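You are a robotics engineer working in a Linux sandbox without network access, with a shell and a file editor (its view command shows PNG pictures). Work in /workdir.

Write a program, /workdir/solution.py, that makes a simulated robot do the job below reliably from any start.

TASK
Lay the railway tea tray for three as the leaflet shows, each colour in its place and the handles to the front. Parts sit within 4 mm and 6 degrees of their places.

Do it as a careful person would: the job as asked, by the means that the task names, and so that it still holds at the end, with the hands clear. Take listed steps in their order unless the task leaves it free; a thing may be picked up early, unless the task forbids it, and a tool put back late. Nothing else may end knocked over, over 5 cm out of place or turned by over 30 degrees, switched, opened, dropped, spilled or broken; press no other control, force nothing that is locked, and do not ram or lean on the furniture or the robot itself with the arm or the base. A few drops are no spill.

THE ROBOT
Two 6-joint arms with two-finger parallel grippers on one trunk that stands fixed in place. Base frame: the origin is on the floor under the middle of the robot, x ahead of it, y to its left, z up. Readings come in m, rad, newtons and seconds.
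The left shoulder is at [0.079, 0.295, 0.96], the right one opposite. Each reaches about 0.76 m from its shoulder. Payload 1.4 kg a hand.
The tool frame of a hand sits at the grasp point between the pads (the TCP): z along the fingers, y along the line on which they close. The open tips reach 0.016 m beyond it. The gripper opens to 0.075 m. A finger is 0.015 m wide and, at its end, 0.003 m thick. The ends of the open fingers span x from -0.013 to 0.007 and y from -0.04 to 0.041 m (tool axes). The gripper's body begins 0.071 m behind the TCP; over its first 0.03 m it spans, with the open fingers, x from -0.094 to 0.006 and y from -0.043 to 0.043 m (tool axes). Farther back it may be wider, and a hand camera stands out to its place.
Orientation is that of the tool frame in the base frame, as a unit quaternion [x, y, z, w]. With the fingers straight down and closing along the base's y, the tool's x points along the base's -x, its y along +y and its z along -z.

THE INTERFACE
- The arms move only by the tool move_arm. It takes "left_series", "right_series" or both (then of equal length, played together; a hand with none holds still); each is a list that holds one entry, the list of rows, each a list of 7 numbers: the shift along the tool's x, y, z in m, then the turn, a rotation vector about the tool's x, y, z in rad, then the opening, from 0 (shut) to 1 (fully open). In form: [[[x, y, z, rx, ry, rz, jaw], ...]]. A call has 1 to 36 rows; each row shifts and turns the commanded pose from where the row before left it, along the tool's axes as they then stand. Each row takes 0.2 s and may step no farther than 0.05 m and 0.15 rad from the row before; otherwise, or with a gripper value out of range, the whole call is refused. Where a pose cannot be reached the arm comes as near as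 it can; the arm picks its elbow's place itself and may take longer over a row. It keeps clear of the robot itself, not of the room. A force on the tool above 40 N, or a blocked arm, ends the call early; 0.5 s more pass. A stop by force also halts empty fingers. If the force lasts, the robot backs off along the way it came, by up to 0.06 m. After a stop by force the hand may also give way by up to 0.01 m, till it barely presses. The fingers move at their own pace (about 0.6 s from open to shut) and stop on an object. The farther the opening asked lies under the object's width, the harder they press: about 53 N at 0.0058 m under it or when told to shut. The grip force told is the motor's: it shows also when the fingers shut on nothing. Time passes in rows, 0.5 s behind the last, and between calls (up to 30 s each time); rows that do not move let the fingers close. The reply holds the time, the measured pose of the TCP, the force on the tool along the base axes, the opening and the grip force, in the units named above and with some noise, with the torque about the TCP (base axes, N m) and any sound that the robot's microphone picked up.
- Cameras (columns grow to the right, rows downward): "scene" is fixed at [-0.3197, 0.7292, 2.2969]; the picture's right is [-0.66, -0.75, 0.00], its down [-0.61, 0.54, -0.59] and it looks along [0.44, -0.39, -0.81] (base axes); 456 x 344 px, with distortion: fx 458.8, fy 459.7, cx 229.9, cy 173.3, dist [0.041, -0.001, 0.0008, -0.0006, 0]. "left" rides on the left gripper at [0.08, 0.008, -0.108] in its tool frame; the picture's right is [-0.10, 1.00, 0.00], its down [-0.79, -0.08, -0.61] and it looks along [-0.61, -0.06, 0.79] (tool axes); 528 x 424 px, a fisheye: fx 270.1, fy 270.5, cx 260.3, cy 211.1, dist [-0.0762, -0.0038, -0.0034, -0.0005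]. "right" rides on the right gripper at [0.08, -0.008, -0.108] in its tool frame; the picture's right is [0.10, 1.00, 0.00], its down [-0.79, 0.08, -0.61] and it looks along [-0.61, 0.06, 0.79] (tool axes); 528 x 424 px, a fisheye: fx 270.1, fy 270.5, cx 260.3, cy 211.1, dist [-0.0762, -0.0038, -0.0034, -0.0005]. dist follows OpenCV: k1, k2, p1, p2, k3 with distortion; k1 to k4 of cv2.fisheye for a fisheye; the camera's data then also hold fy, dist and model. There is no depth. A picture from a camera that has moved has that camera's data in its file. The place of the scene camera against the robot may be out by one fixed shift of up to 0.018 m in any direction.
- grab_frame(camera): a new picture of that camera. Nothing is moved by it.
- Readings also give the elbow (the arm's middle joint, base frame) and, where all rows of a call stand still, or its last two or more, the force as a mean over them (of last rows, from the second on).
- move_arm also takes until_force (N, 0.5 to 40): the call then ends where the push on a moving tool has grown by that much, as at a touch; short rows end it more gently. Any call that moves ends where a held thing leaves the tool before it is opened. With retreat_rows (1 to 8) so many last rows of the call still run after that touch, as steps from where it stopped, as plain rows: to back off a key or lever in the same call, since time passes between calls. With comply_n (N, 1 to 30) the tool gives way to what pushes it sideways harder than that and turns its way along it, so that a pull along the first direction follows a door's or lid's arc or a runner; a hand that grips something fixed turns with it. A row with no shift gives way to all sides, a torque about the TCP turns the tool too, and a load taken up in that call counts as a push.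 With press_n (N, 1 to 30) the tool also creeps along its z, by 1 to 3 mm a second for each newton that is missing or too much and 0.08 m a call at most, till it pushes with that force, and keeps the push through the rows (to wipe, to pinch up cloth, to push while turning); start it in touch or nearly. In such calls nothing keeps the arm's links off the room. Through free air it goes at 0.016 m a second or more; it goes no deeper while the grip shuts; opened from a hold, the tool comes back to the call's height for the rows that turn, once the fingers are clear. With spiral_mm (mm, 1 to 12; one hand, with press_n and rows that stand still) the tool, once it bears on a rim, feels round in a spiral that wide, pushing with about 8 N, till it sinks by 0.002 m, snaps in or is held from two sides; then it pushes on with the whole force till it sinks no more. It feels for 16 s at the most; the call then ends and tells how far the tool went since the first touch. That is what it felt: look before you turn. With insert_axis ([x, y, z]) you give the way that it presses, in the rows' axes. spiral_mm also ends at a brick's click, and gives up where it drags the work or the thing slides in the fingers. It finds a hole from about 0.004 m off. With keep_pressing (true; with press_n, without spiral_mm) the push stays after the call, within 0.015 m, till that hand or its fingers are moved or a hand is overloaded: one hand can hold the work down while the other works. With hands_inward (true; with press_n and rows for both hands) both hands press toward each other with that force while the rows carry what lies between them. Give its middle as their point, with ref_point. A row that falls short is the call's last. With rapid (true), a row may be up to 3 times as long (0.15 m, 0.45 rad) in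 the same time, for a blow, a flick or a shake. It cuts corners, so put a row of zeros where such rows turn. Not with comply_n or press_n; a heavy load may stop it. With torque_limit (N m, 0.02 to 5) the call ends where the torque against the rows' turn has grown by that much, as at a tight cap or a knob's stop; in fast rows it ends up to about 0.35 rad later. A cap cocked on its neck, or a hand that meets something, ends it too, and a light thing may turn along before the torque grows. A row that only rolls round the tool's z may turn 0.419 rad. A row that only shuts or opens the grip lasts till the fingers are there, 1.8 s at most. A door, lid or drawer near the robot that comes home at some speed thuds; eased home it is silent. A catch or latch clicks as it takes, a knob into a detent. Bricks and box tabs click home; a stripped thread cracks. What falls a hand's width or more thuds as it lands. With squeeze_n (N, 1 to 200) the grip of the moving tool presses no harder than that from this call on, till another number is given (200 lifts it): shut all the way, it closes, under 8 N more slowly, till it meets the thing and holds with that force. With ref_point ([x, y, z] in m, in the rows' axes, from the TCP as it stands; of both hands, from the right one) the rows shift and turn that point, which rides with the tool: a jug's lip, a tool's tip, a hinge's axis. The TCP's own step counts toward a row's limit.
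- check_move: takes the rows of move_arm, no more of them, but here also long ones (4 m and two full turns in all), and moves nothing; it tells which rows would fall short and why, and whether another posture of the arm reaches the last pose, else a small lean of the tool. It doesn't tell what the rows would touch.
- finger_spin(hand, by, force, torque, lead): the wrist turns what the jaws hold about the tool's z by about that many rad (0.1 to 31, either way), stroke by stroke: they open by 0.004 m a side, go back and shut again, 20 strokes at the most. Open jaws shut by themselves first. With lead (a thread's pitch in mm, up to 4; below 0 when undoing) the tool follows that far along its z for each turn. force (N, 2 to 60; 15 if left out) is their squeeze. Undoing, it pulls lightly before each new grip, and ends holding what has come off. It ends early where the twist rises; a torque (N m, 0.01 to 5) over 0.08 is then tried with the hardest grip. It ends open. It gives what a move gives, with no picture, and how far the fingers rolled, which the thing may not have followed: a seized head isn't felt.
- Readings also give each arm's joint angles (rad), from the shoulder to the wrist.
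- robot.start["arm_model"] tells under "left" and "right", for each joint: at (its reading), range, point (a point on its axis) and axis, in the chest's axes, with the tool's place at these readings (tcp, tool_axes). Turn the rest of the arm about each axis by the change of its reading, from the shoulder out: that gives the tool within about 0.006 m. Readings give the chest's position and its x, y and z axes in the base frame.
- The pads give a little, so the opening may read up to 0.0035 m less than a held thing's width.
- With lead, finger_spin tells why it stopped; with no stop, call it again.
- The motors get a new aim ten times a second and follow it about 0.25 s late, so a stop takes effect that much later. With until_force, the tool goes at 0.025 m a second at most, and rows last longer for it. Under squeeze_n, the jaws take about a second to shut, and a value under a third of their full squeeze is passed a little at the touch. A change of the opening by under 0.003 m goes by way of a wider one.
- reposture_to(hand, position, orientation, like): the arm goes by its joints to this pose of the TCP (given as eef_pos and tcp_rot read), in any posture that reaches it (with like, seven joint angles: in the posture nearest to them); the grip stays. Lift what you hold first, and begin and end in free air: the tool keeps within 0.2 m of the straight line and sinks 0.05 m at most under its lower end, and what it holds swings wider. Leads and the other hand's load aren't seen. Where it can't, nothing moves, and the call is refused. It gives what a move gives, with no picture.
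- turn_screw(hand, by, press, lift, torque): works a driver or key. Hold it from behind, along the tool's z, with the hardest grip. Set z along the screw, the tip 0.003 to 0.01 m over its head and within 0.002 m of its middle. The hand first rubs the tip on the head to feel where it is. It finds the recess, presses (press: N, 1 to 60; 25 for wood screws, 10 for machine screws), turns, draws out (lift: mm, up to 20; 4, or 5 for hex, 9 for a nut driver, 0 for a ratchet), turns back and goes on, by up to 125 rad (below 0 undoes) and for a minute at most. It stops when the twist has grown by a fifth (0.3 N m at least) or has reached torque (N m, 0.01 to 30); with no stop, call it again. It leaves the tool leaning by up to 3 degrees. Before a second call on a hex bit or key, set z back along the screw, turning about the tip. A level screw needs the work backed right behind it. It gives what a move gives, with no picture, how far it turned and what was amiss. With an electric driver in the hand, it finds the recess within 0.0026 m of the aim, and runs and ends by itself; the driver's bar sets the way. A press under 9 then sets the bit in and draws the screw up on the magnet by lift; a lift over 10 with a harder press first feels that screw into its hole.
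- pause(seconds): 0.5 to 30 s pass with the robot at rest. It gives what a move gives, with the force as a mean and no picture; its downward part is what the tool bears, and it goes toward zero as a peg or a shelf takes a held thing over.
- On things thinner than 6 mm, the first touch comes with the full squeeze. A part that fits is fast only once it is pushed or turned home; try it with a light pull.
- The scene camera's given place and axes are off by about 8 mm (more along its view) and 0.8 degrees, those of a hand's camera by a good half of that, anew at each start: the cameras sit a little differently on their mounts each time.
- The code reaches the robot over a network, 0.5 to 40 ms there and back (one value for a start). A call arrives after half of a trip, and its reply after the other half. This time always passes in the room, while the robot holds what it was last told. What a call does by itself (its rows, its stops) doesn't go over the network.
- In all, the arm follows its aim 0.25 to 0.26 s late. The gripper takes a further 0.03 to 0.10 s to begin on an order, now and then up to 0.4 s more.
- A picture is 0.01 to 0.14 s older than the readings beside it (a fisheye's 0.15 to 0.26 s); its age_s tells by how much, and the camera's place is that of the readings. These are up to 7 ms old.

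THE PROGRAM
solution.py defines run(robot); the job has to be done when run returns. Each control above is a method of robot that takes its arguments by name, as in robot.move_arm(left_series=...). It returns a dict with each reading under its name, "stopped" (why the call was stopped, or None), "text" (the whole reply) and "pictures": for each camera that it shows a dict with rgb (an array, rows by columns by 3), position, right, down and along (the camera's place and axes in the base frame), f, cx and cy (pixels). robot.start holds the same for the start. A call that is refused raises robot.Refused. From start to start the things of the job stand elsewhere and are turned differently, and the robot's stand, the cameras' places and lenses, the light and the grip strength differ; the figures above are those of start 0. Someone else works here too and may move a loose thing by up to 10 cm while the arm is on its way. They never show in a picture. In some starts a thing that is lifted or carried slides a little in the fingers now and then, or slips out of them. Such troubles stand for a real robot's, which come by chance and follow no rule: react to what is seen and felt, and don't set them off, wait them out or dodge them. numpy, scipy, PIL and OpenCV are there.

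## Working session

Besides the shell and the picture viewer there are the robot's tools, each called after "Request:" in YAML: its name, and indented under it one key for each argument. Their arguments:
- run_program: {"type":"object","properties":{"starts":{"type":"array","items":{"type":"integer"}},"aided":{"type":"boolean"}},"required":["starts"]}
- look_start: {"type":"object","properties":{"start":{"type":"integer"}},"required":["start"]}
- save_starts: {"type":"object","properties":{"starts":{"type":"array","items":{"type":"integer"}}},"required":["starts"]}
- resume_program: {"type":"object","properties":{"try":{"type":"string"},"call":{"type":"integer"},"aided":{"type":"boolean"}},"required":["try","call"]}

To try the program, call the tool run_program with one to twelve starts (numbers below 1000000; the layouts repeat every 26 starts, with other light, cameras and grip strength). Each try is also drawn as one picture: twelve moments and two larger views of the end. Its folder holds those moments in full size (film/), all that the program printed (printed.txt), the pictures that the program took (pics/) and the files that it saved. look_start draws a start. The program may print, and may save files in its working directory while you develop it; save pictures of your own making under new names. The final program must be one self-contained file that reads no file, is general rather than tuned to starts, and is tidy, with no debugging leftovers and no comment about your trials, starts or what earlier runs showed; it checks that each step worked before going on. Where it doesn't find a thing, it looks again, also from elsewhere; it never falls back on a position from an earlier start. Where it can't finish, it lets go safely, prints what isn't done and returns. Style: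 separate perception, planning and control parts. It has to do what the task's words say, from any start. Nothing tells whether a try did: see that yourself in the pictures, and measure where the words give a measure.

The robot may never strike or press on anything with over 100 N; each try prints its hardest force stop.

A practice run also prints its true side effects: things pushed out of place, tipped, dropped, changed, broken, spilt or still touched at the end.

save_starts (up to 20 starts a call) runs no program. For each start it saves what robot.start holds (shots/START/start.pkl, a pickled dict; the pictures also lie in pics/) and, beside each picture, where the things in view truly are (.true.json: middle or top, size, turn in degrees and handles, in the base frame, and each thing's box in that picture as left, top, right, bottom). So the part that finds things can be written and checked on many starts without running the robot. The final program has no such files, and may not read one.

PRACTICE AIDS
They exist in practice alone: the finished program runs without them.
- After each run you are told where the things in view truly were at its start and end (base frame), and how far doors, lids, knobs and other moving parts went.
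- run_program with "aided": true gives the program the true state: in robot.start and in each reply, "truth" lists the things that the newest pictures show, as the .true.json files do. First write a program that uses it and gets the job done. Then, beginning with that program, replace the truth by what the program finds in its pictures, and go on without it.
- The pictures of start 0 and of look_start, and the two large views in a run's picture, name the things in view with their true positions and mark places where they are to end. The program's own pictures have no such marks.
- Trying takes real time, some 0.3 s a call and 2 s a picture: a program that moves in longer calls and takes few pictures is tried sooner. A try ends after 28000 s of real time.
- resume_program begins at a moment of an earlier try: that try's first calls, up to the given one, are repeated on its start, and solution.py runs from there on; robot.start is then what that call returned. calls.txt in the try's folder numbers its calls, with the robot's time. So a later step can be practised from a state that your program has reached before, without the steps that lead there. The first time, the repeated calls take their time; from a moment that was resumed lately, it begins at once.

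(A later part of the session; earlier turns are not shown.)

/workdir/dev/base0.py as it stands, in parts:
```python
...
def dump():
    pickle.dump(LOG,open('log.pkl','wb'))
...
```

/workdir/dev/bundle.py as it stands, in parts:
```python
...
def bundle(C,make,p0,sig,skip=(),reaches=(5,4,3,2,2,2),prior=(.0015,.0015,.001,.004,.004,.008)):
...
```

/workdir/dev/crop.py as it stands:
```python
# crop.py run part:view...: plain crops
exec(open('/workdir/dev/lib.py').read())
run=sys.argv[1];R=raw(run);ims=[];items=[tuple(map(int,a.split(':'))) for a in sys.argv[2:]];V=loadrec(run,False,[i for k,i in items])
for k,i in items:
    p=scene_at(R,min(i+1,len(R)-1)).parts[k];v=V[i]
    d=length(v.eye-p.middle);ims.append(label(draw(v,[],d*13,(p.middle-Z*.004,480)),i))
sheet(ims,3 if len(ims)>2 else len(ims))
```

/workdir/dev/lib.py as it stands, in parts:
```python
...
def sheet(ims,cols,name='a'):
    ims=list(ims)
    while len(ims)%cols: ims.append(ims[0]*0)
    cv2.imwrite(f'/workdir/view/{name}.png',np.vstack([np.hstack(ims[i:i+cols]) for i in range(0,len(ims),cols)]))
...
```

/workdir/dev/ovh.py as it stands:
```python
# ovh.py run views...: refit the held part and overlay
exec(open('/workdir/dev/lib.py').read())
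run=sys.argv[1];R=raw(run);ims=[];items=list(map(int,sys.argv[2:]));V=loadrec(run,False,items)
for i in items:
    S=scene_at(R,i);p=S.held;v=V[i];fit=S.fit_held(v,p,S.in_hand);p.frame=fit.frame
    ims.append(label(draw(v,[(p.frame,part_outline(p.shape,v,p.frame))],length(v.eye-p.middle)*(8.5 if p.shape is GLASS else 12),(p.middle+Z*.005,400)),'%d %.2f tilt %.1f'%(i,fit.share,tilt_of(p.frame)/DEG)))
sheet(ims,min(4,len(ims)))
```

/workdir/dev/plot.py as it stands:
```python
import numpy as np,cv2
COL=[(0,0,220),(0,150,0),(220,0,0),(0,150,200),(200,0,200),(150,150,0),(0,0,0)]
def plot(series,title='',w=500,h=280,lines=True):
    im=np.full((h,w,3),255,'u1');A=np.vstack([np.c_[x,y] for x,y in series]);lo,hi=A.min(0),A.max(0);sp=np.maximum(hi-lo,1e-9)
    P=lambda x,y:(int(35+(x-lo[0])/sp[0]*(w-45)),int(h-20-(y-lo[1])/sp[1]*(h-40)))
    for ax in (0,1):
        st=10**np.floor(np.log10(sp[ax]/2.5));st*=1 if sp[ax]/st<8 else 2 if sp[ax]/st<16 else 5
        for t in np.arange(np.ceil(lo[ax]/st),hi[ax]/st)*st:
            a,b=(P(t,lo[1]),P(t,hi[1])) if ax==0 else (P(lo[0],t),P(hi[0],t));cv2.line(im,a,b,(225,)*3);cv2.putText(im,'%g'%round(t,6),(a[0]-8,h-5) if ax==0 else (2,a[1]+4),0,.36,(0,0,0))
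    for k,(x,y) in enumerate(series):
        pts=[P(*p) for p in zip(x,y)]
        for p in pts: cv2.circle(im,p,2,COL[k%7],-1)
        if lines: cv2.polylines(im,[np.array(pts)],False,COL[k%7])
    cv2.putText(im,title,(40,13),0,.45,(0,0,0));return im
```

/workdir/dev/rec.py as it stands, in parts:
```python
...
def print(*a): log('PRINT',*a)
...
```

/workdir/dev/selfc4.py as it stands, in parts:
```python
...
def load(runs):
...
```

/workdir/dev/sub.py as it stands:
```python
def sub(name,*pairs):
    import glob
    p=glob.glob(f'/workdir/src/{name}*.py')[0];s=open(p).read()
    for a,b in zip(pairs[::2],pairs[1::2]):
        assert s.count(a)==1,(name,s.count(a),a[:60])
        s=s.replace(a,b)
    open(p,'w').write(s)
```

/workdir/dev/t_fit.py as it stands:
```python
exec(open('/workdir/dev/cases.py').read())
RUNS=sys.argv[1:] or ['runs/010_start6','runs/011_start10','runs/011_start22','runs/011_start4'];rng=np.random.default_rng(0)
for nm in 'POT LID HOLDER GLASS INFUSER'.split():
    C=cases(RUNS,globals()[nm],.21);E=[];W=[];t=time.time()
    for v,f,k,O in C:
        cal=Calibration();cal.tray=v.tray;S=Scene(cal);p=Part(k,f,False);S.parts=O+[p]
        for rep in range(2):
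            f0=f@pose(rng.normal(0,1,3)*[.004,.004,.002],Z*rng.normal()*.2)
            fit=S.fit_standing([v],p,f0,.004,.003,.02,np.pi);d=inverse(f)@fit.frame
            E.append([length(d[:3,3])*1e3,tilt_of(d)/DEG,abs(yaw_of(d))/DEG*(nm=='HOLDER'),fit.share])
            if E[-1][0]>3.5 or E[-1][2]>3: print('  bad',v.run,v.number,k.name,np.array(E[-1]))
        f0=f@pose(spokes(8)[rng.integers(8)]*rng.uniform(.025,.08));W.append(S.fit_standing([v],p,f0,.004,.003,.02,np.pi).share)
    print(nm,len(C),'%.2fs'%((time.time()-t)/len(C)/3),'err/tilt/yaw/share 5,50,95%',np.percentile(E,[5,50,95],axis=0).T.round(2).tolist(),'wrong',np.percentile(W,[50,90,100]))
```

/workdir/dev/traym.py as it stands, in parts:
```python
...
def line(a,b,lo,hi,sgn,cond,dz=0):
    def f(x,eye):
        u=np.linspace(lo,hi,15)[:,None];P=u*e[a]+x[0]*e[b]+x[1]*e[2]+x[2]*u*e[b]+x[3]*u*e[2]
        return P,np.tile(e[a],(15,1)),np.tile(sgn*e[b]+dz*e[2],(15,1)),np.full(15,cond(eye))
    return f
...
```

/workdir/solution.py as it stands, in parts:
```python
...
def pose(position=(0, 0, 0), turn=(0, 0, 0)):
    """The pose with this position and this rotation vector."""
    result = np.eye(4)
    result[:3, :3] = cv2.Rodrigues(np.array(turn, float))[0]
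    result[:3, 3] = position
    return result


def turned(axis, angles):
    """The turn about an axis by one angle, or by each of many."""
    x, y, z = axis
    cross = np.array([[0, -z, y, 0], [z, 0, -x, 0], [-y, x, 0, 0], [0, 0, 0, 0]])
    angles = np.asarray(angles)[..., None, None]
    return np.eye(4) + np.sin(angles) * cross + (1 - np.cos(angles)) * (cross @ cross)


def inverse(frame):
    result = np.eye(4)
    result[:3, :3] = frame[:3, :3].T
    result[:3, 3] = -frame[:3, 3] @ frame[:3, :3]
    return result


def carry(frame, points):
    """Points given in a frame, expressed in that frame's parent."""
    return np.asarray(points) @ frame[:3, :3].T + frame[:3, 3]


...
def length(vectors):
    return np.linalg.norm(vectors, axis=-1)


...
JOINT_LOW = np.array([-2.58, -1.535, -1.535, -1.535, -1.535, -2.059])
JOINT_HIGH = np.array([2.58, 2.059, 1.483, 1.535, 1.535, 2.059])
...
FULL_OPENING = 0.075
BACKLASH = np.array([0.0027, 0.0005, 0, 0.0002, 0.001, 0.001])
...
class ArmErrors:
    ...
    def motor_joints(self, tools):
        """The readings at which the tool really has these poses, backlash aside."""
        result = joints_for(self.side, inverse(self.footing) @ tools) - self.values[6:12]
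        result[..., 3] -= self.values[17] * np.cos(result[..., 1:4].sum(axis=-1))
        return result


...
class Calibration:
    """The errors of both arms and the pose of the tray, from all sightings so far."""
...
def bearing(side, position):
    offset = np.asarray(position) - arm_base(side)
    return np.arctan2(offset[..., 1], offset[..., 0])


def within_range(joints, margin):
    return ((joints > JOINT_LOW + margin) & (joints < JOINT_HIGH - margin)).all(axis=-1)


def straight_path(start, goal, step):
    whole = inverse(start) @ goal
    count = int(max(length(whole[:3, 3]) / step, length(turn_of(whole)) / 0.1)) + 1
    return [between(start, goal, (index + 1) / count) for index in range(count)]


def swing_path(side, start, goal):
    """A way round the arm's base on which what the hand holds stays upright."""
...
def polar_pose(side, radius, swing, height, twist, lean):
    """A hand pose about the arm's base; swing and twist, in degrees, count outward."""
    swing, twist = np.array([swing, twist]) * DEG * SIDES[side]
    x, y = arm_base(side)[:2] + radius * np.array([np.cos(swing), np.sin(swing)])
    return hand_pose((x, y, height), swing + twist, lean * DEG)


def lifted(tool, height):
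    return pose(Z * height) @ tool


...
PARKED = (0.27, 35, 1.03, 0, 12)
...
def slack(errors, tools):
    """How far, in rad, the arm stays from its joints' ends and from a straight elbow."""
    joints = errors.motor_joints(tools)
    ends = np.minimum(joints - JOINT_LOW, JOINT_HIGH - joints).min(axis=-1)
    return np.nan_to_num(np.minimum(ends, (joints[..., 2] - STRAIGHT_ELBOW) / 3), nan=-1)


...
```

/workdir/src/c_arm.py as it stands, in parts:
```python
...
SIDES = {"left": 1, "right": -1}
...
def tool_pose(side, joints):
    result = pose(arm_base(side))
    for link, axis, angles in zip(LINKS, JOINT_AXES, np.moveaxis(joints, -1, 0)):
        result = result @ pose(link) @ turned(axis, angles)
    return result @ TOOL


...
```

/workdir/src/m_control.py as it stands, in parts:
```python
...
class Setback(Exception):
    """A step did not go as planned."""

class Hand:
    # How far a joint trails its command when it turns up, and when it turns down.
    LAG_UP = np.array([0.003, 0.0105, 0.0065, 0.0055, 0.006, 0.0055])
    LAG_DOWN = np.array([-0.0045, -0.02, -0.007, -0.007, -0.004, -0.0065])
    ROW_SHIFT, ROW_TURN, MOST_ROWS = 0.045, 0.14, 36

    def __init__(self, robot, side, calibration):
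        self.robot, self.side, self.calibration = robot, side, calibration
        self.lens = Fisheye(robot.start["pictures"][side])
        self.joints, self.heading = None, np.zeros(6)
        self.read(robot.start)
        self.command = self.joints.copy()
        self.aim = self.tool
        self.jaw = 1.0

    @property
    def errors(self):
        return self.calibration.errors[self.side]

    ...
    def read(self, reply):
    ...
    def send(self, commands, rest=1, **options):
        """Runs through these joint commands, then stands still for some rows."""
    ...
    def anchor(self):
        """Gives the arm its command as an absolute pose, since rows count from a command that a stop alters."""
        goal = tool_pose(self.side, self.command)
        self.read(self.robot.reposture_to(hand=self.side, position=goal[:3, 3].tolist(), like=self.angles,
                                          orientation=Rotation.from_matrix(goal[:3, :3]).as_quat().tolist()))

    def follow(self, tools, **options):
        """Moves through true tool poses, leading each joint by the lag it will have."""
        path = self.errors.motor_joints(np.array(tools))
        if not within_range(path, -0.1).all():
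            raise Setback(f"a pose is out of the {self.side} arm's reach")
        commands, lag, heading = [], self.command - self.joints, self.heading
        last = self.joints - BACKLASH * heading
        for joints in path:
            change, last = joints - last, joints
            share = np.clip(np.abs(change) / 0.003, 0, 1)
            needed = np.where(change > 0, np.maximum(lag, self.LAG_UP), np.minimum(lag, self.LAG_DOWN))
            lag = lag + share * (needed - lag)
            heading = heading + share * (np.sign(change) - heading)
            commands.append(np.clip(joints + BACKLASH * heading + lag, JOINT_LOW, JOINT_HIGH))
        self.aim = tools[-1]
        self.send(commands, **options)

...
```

View /workdir/view/a.png

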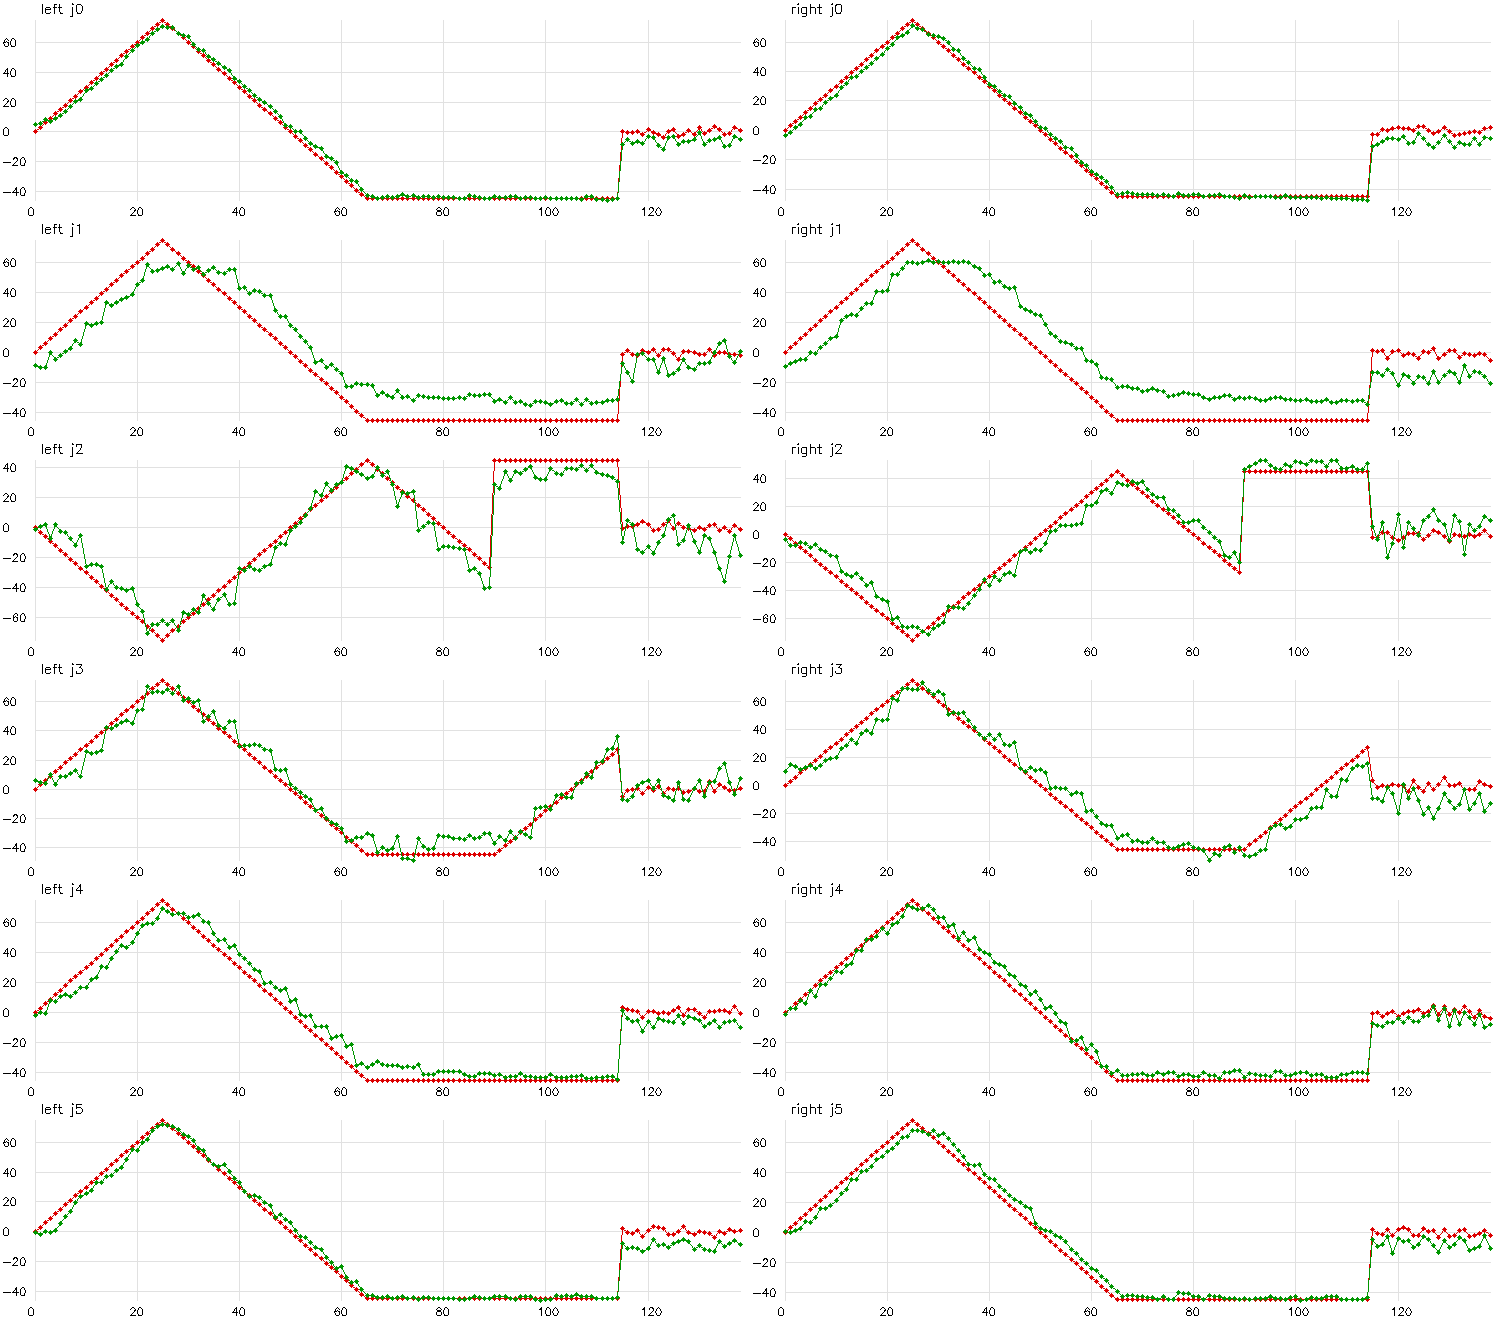

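```bash
cd /workdir && python - <<'EOF'
exec(open('/workdir/dev/lib.py').read());exec(open('/workdir/dev/plot.py').read())
P=pickle.load(open('runs/014_start10/probe.pkl','rb'));ims=[]
for s in SIDES:
    D=[p for p in P if p[0]==s];c=np.array([p[2] for p in D]);q=np.array([p[3] for p in D]);x=np.arange(len(D))
    a=np.array([np.delete(p[4],2) for p in D])-np.array([0,0,1,0,1,0])*np.pi/2
    d=(tool_pose(s,q)-tool_pose(s,c))[:,:3,3]*1e3;r=d[:,0]*np.cos(c[:,0])+d[:,1]*np.sin(c[:,0]);t=d[:,1]*np.cos(c[:,0])-d[:,0]*np.sin(c[:,0])
    ims.append(plot([(x,r),(x,t),(x,d[:,2]),(x,(q-c)[:,1:4].sum(1)*100)],f'{s} radial(r) tang(g) z(b) pitch/10mrad',750,330))
    ims.append(plot([(x,(q-a)[:,j]*1e3) for j in (1,2,3)],f'{s} from pose - read angle',750,330))
sheet(ims,2)
EOF
```

```text
(no output)
```

View /workdir/view/a.png

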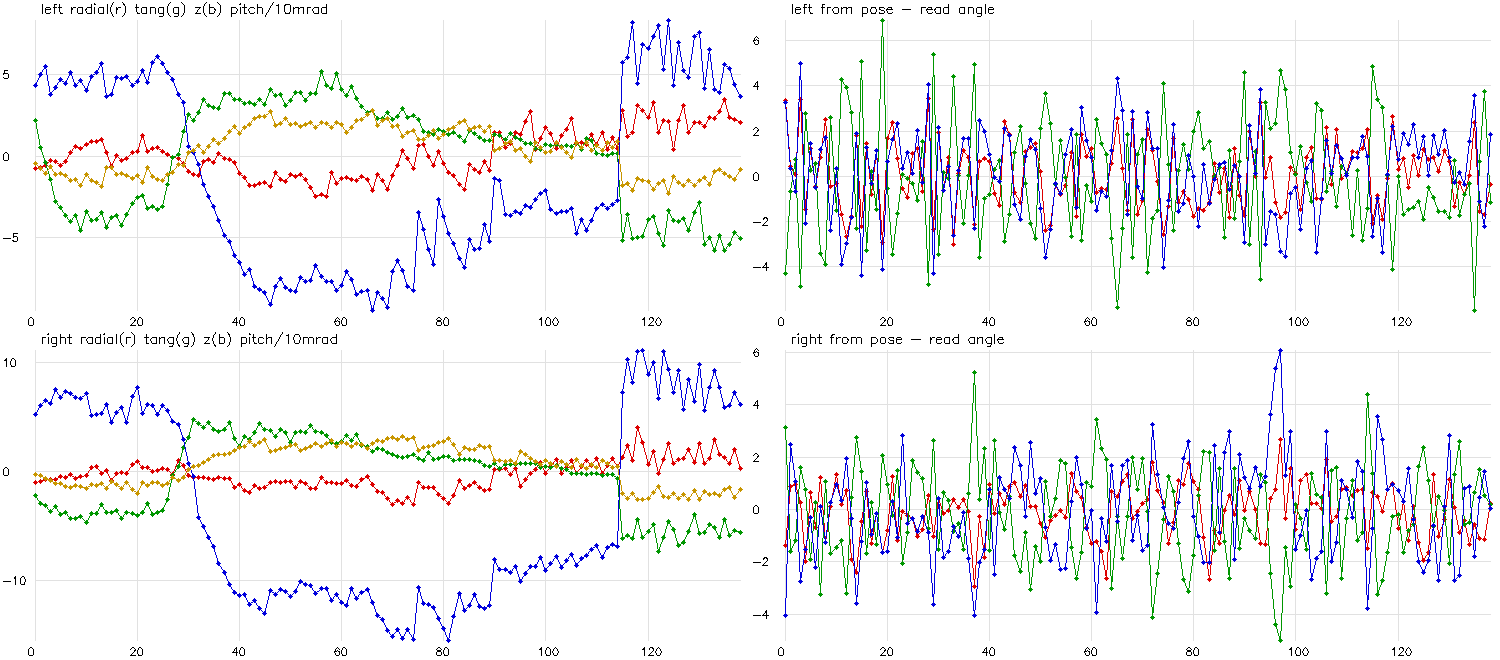

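```bash
cd /workdir && python - <<'EOF'
exec(open('/workdir/dev/lib.py').read());exec(open('/workdir/dev/plot.py').read())
P=pickle.load(open('runs/014_start10/probe.pkl','rb'));ims=[]
for s in SIDES:
    D=[p for p in P if p[0]==s];c=np.array([p[2] for p in D]);q=np.array([p[3] for p in D]);x=np.arange(len(D))
    a=(np.array([np.delete(p[4],2) for p in D])-np.array([0,0,1,0,1,0])*np.pi/2)*np.where([1, 0, 0, 0, 1, 1], SIDES[s] * np.array([-1, 1, 1, 1, 1, -1]), 1)
    print(s,c[0],(q-a).mean(0)*1e3,(q-a).std(0)*1e3,'pos',((tool_pose(s,q)-tool_pose(s,a))[:,:3,3]*1e3).std(0))
    for j in (0,1,2,3,4): print(j,' '.join('%d'%round(v) for v in np.diff(a[:,j])[:114]*1e3))
EOF
```

```text
left [ 0.2   0.8  -0.63  1.06 -0.    0.01] [ 0.01  0.07 -0.03  0.14  0.05 -0.2 ] [0.68 1.47 2.52 1.94 0.98 0.95] pos [0.21 0.35 0.36]
0 0 3 0 2 2 2 3 4 1 6 1 4 3 2 4 1 2 5 6 1 4 2 3 4 1 0 0 -5 -2 -1 -4 -3 0 -6 -1 -2 -4 -1 -6 -1 -4 -3 -4 -2 -1 -4 -3 -4 -5 -2 -2 -1 -4 -3 -2 -2 -5 -2 -3 -5 -2 -4 -1 -6 -3 0 -2 2 0 0 -2 2 0 0 -2 2 0 -2 2 -2 0 0 0 0 2 -2 0 0 0 0 0 0 2 0 -2 0 0 0 0 0 0 0 0 0 0 0 0 2 0 -4 0 0 0 0
1 2 0 7 0 0 4 1 4 0 14 0 2 0 10 2 -2 4 0 6 2 2 12 -3 1 -1 1 0 0 -1 1 0 0 -1 0 1 -3 2 0 0 -13 2 -3 -2 0 0 0 -12 -4 0 -5 0 -5 -5 -4 -10 0 -2 -2 -2 -3 -7 0 2 -2 -2 2 -5 -2 2 -2 2 -4 2 0 2 -4 2 0 0 0 0 0 0 -2 4 -2 2 -2 2 -4 -2 0 0 0 0 0 0 2 -2 0 0 0 0 0 0 0 -1 1 -1 1 -1 1 0 0
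2 -2 0 -4 2 -2 -1 0 -4 0 -17 -4 0 0 -10 -2 4 -4 0 -7 -3 -2 -16 4 0 3 -2 0 0 2 7 0 -2 7 -1 -2 5 -2 2 -2 23 -2 2 2 -2 0 0 14 4 0 5 1 4 7 3 13 0 3 0 2 2 7 0 -2 2 0 -2 2 0 -2 -9 -9 7 -1 -4 -23 6 0 -2 -16 0 -1 1 -1 1 -14 4 -7 -7 -2 65 5 7 0 -2 0 2 0 -7 2 1 6 -2 0 0 0 3 2 -2 2 -5 2 -4 2 -4
3 2 0 1 0 2 2 0 2 0 14 3 0 0 12 6 -4 4 0 3 4 0 15 -2 0 0 0 0 0 -1 -5 0 0 -11 0 2 -9 2 0 0 -16 2 0 -2 0 0 0 -16 -1 1 -8 0 -4 -5 -2 -9 0 -3 -7 0 -2 -7 0 2 -2 0 0 -7 -1 1 2 4 -13 0 4 12 -9 2 0 7 0 2 -4 2 -2 2 -2 2 2 0 -4 0 -1 3 2 3 -2 0 20 -2 0 0 7 0 2 -2 7 2 5 -2 11 0 8 0 9
4 2 0 5 0 4 3 -1 3 4 1 4 1 6 0 7 5 2 0 3 5 6 1 0 4 5 0 -3 1 0 -1 0 0 -6 0 -7 -5 0 -2 0 -7 -1 -6 -1 -2 -7 0 -5 0 0 -9 2 -9 -2 0 -7 0 -1 -6 0 0 -7 0 -12 0 -2 2 0 0 0 -2 2 -2 2 0 0 -7 2 0 0 0 0 0 0 -2 0 0 0 2 -2 0 0 0 -2 0 2 0 0 0 0 -2 2 0 0 0 0 0 0 -3 1 0 0 0 0 0
right [-0.2   0.8  -0.46  0.42  0.   -0.01] [ 0.15 -0.07 -0.18 -0.06 -0.04 -0.01] [0.66 1.03 1.83 1.88 1.37 0.94] pos [0.22 0.37 0.42]
0 2 3 2 5 0 6 0 5 1 2 5 2 5 0 6 1 4 3 2 4 3 5 2 2 3 -1 0 -4 0 0 -3 -2 -5 0 -6 -3 -4 -1 -6 -5 0 -3 -4 -2 -3 -2 -5 -2 -3 -4 -1 -4 -2 -3 -4 0 -5 -5 -2 -3 -2 -2 -3 -6 -3 0 0 0 0 0 0 -2 0 2 -2 0 2 -2 0 2 -2 0 0 0 0 0 0 0 -2 2 -2 2 0 0 0 0 0 0 0 -2 0 2 -2 0 0 0 0 0 0 0 0 0 0 0
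1 0 1 2 2 2 1 2 5 2 0 12 2 4 0 3 2 2 7 1 0 9 2 3 4 0 0 1 0 0 -1 0 0 0 0 0 0 0 -4 -3 -2 -4 0 -3 -2 0 -12 -2 -1 -2 0 -5 -7 -2 -4 0 -3 -2 0 -7 0 -2 -8 0 -4 -5 0 0 0 0 -2 0 0 0 0 -2 0 -1 1 -1 0 0 0 0 0 0 0 0 -2 0 0 0 0 0 0 0 0 -2 2 -2 2 -2 0 0 0 0 0 0 0 0 0 0 0 0 0
2 0 0 -1 0 0 0 0 -6 0 -1 -11 0 -5 0 -2 -2 0 -8 -6 0 -12 0 -3 -2 -2 0 -3 0 1 6 0 12 0 0 0 2 1 9 5 0 2 0 5 0 0 18 0 0 0 0 2 10 0 2 0 3 2 0 10 0 0 9 2 2 5 0 -2 0 0 0 -3 0 -4 -2 -10 0 -2 -3 0 0 -2 -7 -3 0 -6 -7 0 -1 -4 65 3 2 0 0 0 0 0 0 0 0 0 0 0 0 0 0 0 0 -2 -2 0 0 0 -1
3 -2 0 2 0 0 0 0 5 0 0 7 0 7 0 5 0 0 9 1 0 13 0 5 3 -1 1 4 -5 0 -2 0 -14 0 0 0 -4 -3 -7 -3 0 0 0 -7 0 0 -18 0 0 0 0 0 -10 0 0 0 -7 0 0 -11 0 0 -9 0 -3 -7 0 0 -2 0 0 0 -2 -1 1 -3 0 0 0 0 0 0 0 -7 0 2 3 0 0 0 -5 0 0 4 0 13 0 0 2 0 9 0 0 9 0 0 8 0 -1 10 0 9 0 0 7
4 1 0 6 -2 7 0 7 -2 5 4 0 7 -2 9 0 7 0 2 5 0 5 -2 6 7 0 1 -1 0 -2 -5 0 -6 2 -9 2 -3 0 -7 -4 2 -7 0 -2 -5 -4 -5 2 -7 0 -5 -6 0 -3 -5 -4 -9 2 0 -7 2 -5 -9 0 -2 0 -3 0 0 0 0 2 -2 2 -2 0 0 -2 2 2 -2 0 0 0 0 0 0 0 2 0 -2 2 0 -2 0 0 0 0 0 0 2 -2 0 2 0 0 0 0 0 0 0 0 0 0 0
```

```bash
cd /workdir && cp src/m_control.py dev/m_old.py && python - <<'EOF'
exec(open('dev/sub.py').read())
sub('m_','''class Hand:
    # How far a joint trails its command when it turns up, and when it turns down.
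    LAG_UP = np.array([0.003, 0.0105, 0.0065, 0.0055, 0.006, 0.0055])
    LAG_DOWN = np.array([-0.0045, -0.02, -0.007, -0.007, -0.004, -0.0065])
''','''class Friction:
    """A Kalman filter on how far each joint trails its command.

    The values are each joint's sag, and the half width of the band in which it
    sticks. The strain, from -1 to 1, tells where in that band the command lies.
    """
    USUAL = np.array([0, -4, -2, -1, 0, 0] + [4, 14, 8, 7, 5, 5]) / 1000
    SPREAD = np.array([1.5, 5, 5, 4, 2.5, 2] + [1.2, 3, 2, 2, 1.5, 1.5]) / 1000
    DRIFT = np.array([1.2, 2, 2.5, 2.5, 1.5, 1] + [0] * 6) / 1000  # from one move to the next
    NOISE = np.array([0.015, 0.015, 0.015, 0.0005])  # of the tool's three axes and its position

    def __init__(self):
        self.values, self.covariance = self.USUAL.copy(), np.diag(self.SPREAD ** 2)
        self.strain = np.zeros(6)

    @property
    def lag(self):
        return self.values[:6] + self.strain * self.values[6:]

    def forget(self, share):
        kept = (1 - share) ** np.repeat([1, 0.2], 6)
        self.values = self.USUAL + kept * (self.values - self.USUAL)
        self.covariance = np.outer(kept, kept) * self.covariance + np.diag((1 - kept ** 2) * self.SPREAD ** 2)

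    def turn(self, change):
        self.strain = np.clip(self.strain + change / 0.002, -1, 1)
        self.forget(1 - np.exp(-np.abs(change).max()))

    def learn(self, side, command, joints, tip):
        tips = tool_pose(side, joints + 1e-5 * np.eye(7, 6)) @ pose(tip)
        slopes = ((tips[:6] - tips[6]) / self.NOISE).reshape(6, -1) / 1e-5
        effect = np.hstack([np.eye(6), np.diag(self.strain)])
        covariance = self.covariance + np.diag(self.DRIFT ** 2)
        gain = covariance @ effect.T @ np.linalg.inv(effect @ covariance @ effect.T
                                                     + np.linalg.inv(slopes @ slopes.T + np.eye(6)))
        self.values = self.values + gain @ (command - joints - self.lag)
        self.covariance = covariance - gain @ effect @ covariance


class Hand:
''','''        self.jaw = 1.0

''','''        self.jaw = 1.0
        self.friction = Friction()
        self.tip = np.zeros(3)  # the point of the tool frame that has to be placed well

''')
s=open('src/m_control.py').read()
a=s.index('    def follow(');
s=s[:a]+'''    def follow(self, tools, free=True, **options):
        """Moves through true tool poses, leading each joint by its lag; a free move ends out of touch."""
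        path, friction = self.errors.motor_joints(np.array(tools)), self.friction
        if not within_range(path, -0.1).all():
            raise Setback(f"a pose is out of the {self.side} arm's reach")
        commands, last = [], self.command - friction.lag - BACKLASH * friction.strain
        for joints in path:
            friction.turn(joints - last)
            last = joints
            commands.append(np.clip(joints + BACKLASH * friction.strain + friction.lag, JOINT_LOW, JOINT_HIGH))
        self.aim = tools[-1]
        self.send(commands, **options)
        if free:
            friction.learn(self.side, self.command, self.joints + BACKLASH * (friction.strain - self.heading), self.tip)

    def glide(self, goal, step=0.02, **options):
        """Moves along a straight line."""
        self.follow(straight_path(self.aim, goal, step), **options)

    @property
    def miss(self):
        """How far the tip is from where it is meant to be."""
        return carry(self.tool, self.tip) - carry(self.aim, self.tip)

    def settle(self, level=0.0008, height=0.0015, tries=8):
        """Works off what friction left of the last move."""
        for _ in range(tries):
            if length(self.miss[:2]) < level and abs(self.miss[2]) < height:
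                break
            self.follow([self.aim])

    def grip(self, opening, **options):
        self.jaw = float(np.clip(opening / FULL_OPENING, 0, 1))
        self.friction.forget(0.7)
        self.send([], rest=3, **options)


'''
open('src/m_control.py','w').write(s)
EOF
cat > dev/probe4.py <<'EOF'

def run(robot):
    import pickle
    cal=Calibration();out=[];rng=np.random.default_rng(2)
    hands={s:Hand(robot,s,cal) for s in SIDES}
    for s,h in hands.items(): h.follow(swing_path(s,h.aim,polar_pose(s,*PARKED)),rest=2);h.anchor()
    for s,h in hands.items():
        for n in range(16):
            while True:
                r=rng.uniform(.36,.62);goal=polar_pose(s,r,rng.uniform(5,30),.89,rng.uniform(-35,35),rng.choice([10,20,30,38,46]))
                if slack(h.errors,np.array([goal,lifted(goal,.08)])).min()>.15: break
            h.tip=carry(inverse(goal),goal[:3,3]-Z*.043);m=[]
            h.follow(swing_path(s,h.aim,lifted(goal,.08)),rest=2);m.append(h.miss)
            h.glide(lifted(goal,.012),rest=2);m.append(h.miss)
            goal=pose(rng.normal(0,.0007,3))@goal
            h.glide(goal,.004);m.append(h.miss)
            for k in range(4): h.follow([h.aim]);m.append(h.miss)
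            h.glide(lifted(goal,-.006),.0015,until_force=15);m.append(h.miss)
            h.glide(lifted(goal,-.012),.0015,until_force=15);m.append(h.miss)
            h.glide(lifted(goal,.08))
            out.append((s,r,np.array(m)@turned(Z,bearing(s,goal[:3,3]))[:3,:3],h.friction.values,h.joints))
        h.follow(swing_path(s,h.aim,polar_pose(s,*PARKED)),rest=2)
    pickle.dump(out,open('probe.pkl','wb'))
EOF
cat src/*.py dev/probe4.py > solution.py
```

```text
(no output)
```

Request:
run_program:
  starts: [10]
  aided: true

```text
start 10: the program ran to its end; ended at 473 s after 326 calls; force stops 0; side effects: none; picture: runs/015_start10/film.png
truly, at the start (base frame, m): silver glass holder middle [0.462, -0.162, 0.768], turned -63.0 degrees; tea glass middle [0.821, 0.33, 0.786], turned -129.0 degrees; green tea infuser middle [0.469, 0.48, 0.773], turned -60.0 degrees; brass glass holder middle [0.403, 0.133, 0.768], turned 101.0 degrees; tea glass middle [0.556, 0.328, 0.786], turned -80.0 degrees; black tea infuser middle [0.58, -0.186, 0.773], turned -1.0 degrees; copper glass holder middle [0.492, -0.273, 0.768], turned 95.0 degrees; tea glass middle [0.4, 0.021, 0.786], turned 86.0 degrees; red tea infuser middle [0.645, 0.421, 0.773], turned 2.0 degrees; sugar pot middle [0.613, -0.373, 0.766], turned 104.0 degrees; sugar pot lid middle [0.448, 0.28, 0.756], turned -58.0 degrees
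truly, at the end (base frame, m): silver glass holder middle [0.462, -0.162, 0.768], turned -63.0 degrees; tea glass middle [0.821, 0.33, 0.786], turned -129.0 degrees; green tea infuser middle [0.469, 0.48, 0.773], turned -60.0 degrees; brass glass holder middle [0.403, 0.133, 0.768], turned 101.0 degrees; tea glass middle [0.556, 0.328, 0.786], turned -80.0 degrees; black tea infuser middle [0.58, -0.186, 0.773], turned -1.0 degrees; copper glass holder middle [0.492, -0.273, 0.768], turned 95.0 degrees; tea glass middle [0.4, 0.021, 0.786], turned 86.0 degrees; red tea infuser middle [0.645, 0.421, 0.773], turned 2.0 degrees; sugar pot middle [0.613, -0.373, 0.766], turned 104.0 degrees; sugar pot lid middle [0.448, 0.28, 0.756], turned -58.0 degrees
```

```bash
cd /workdir && cat > dev/p4.py <<'EOF'
exec(open('/workdir/dev/lib.py').read())
P=pickle.load(open(sorted(glob.glob('/workdir/runs/*/probe.pkl'))[-1],'rb'))
M=np.array([p[2] for p in P])*1e3
print('mean',M.mean(0).T,'std',M.std(0).T,'max',abs(M).max(0).T,sep='\n')
print(np.array([p[3] for p in P]).mean(0)*1e3)
EOF
python dev/p4.py
```

```text
mean
[[-0.24 -0.12 -0.28 -0.03  0.2   0.15  0.06 -0.12 -0.33]
 [-0.45 -0.12  0.07  0.    0.05  0.24  0.01 -0.09 -0.12]
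 [ 1.06 -0.38  0.24 -0.61 -0.31 -0.03  0.29  0.34  0.02]]
std
[[0.96 1.37 1.02 0.66 0.78 0.99 0.97 1.01 0.74]
 [1.14 0.86 0.79 0.77 0.76 0.69 0.44 0.5  0.49]
 [1.33 2.07 1.62 1.13 0.94 1.32 1.19 1.16 1.02]]
max
[[2.97 3.47 2.77 1.45 2.44 3.45 2.24 2.17 1.66]
 [3.45 2.22 2.03 1.66 1.94 2.55 1.19 1.19 1.2 ]
 [4.38 7.4  5.92 3.28 2.45 4.64 3.56 2.92 3.02]]
[ 0.31 -1.47 -3.02 -0.93  0.42  0.37  4.11 14.53  8.2   7.46  5.7   4.7 ]
```

```bash
cd /workdir && wc -l src/*.py && cat dev/build.sh
```

```text
   95 src/a_geometry.py
  170 src/b_things.py
   97 src/c_arm.py
  199 src/d_views.py
  125 src/e_calib.py
  152 src/f_parts.py
  120 src/g_scene.py
  267 src/k_plan.py
  155 src/m_control.py
  285 src/p_job.py
 1665 total
#!/bin/bash
# build.sh [extra files]: development build with the recorder
cd /workdir && cat src/*.py "$@" dev/rec.py > solution.py && python -c "import ast;ast.parse(open('solution.py').read())"
```

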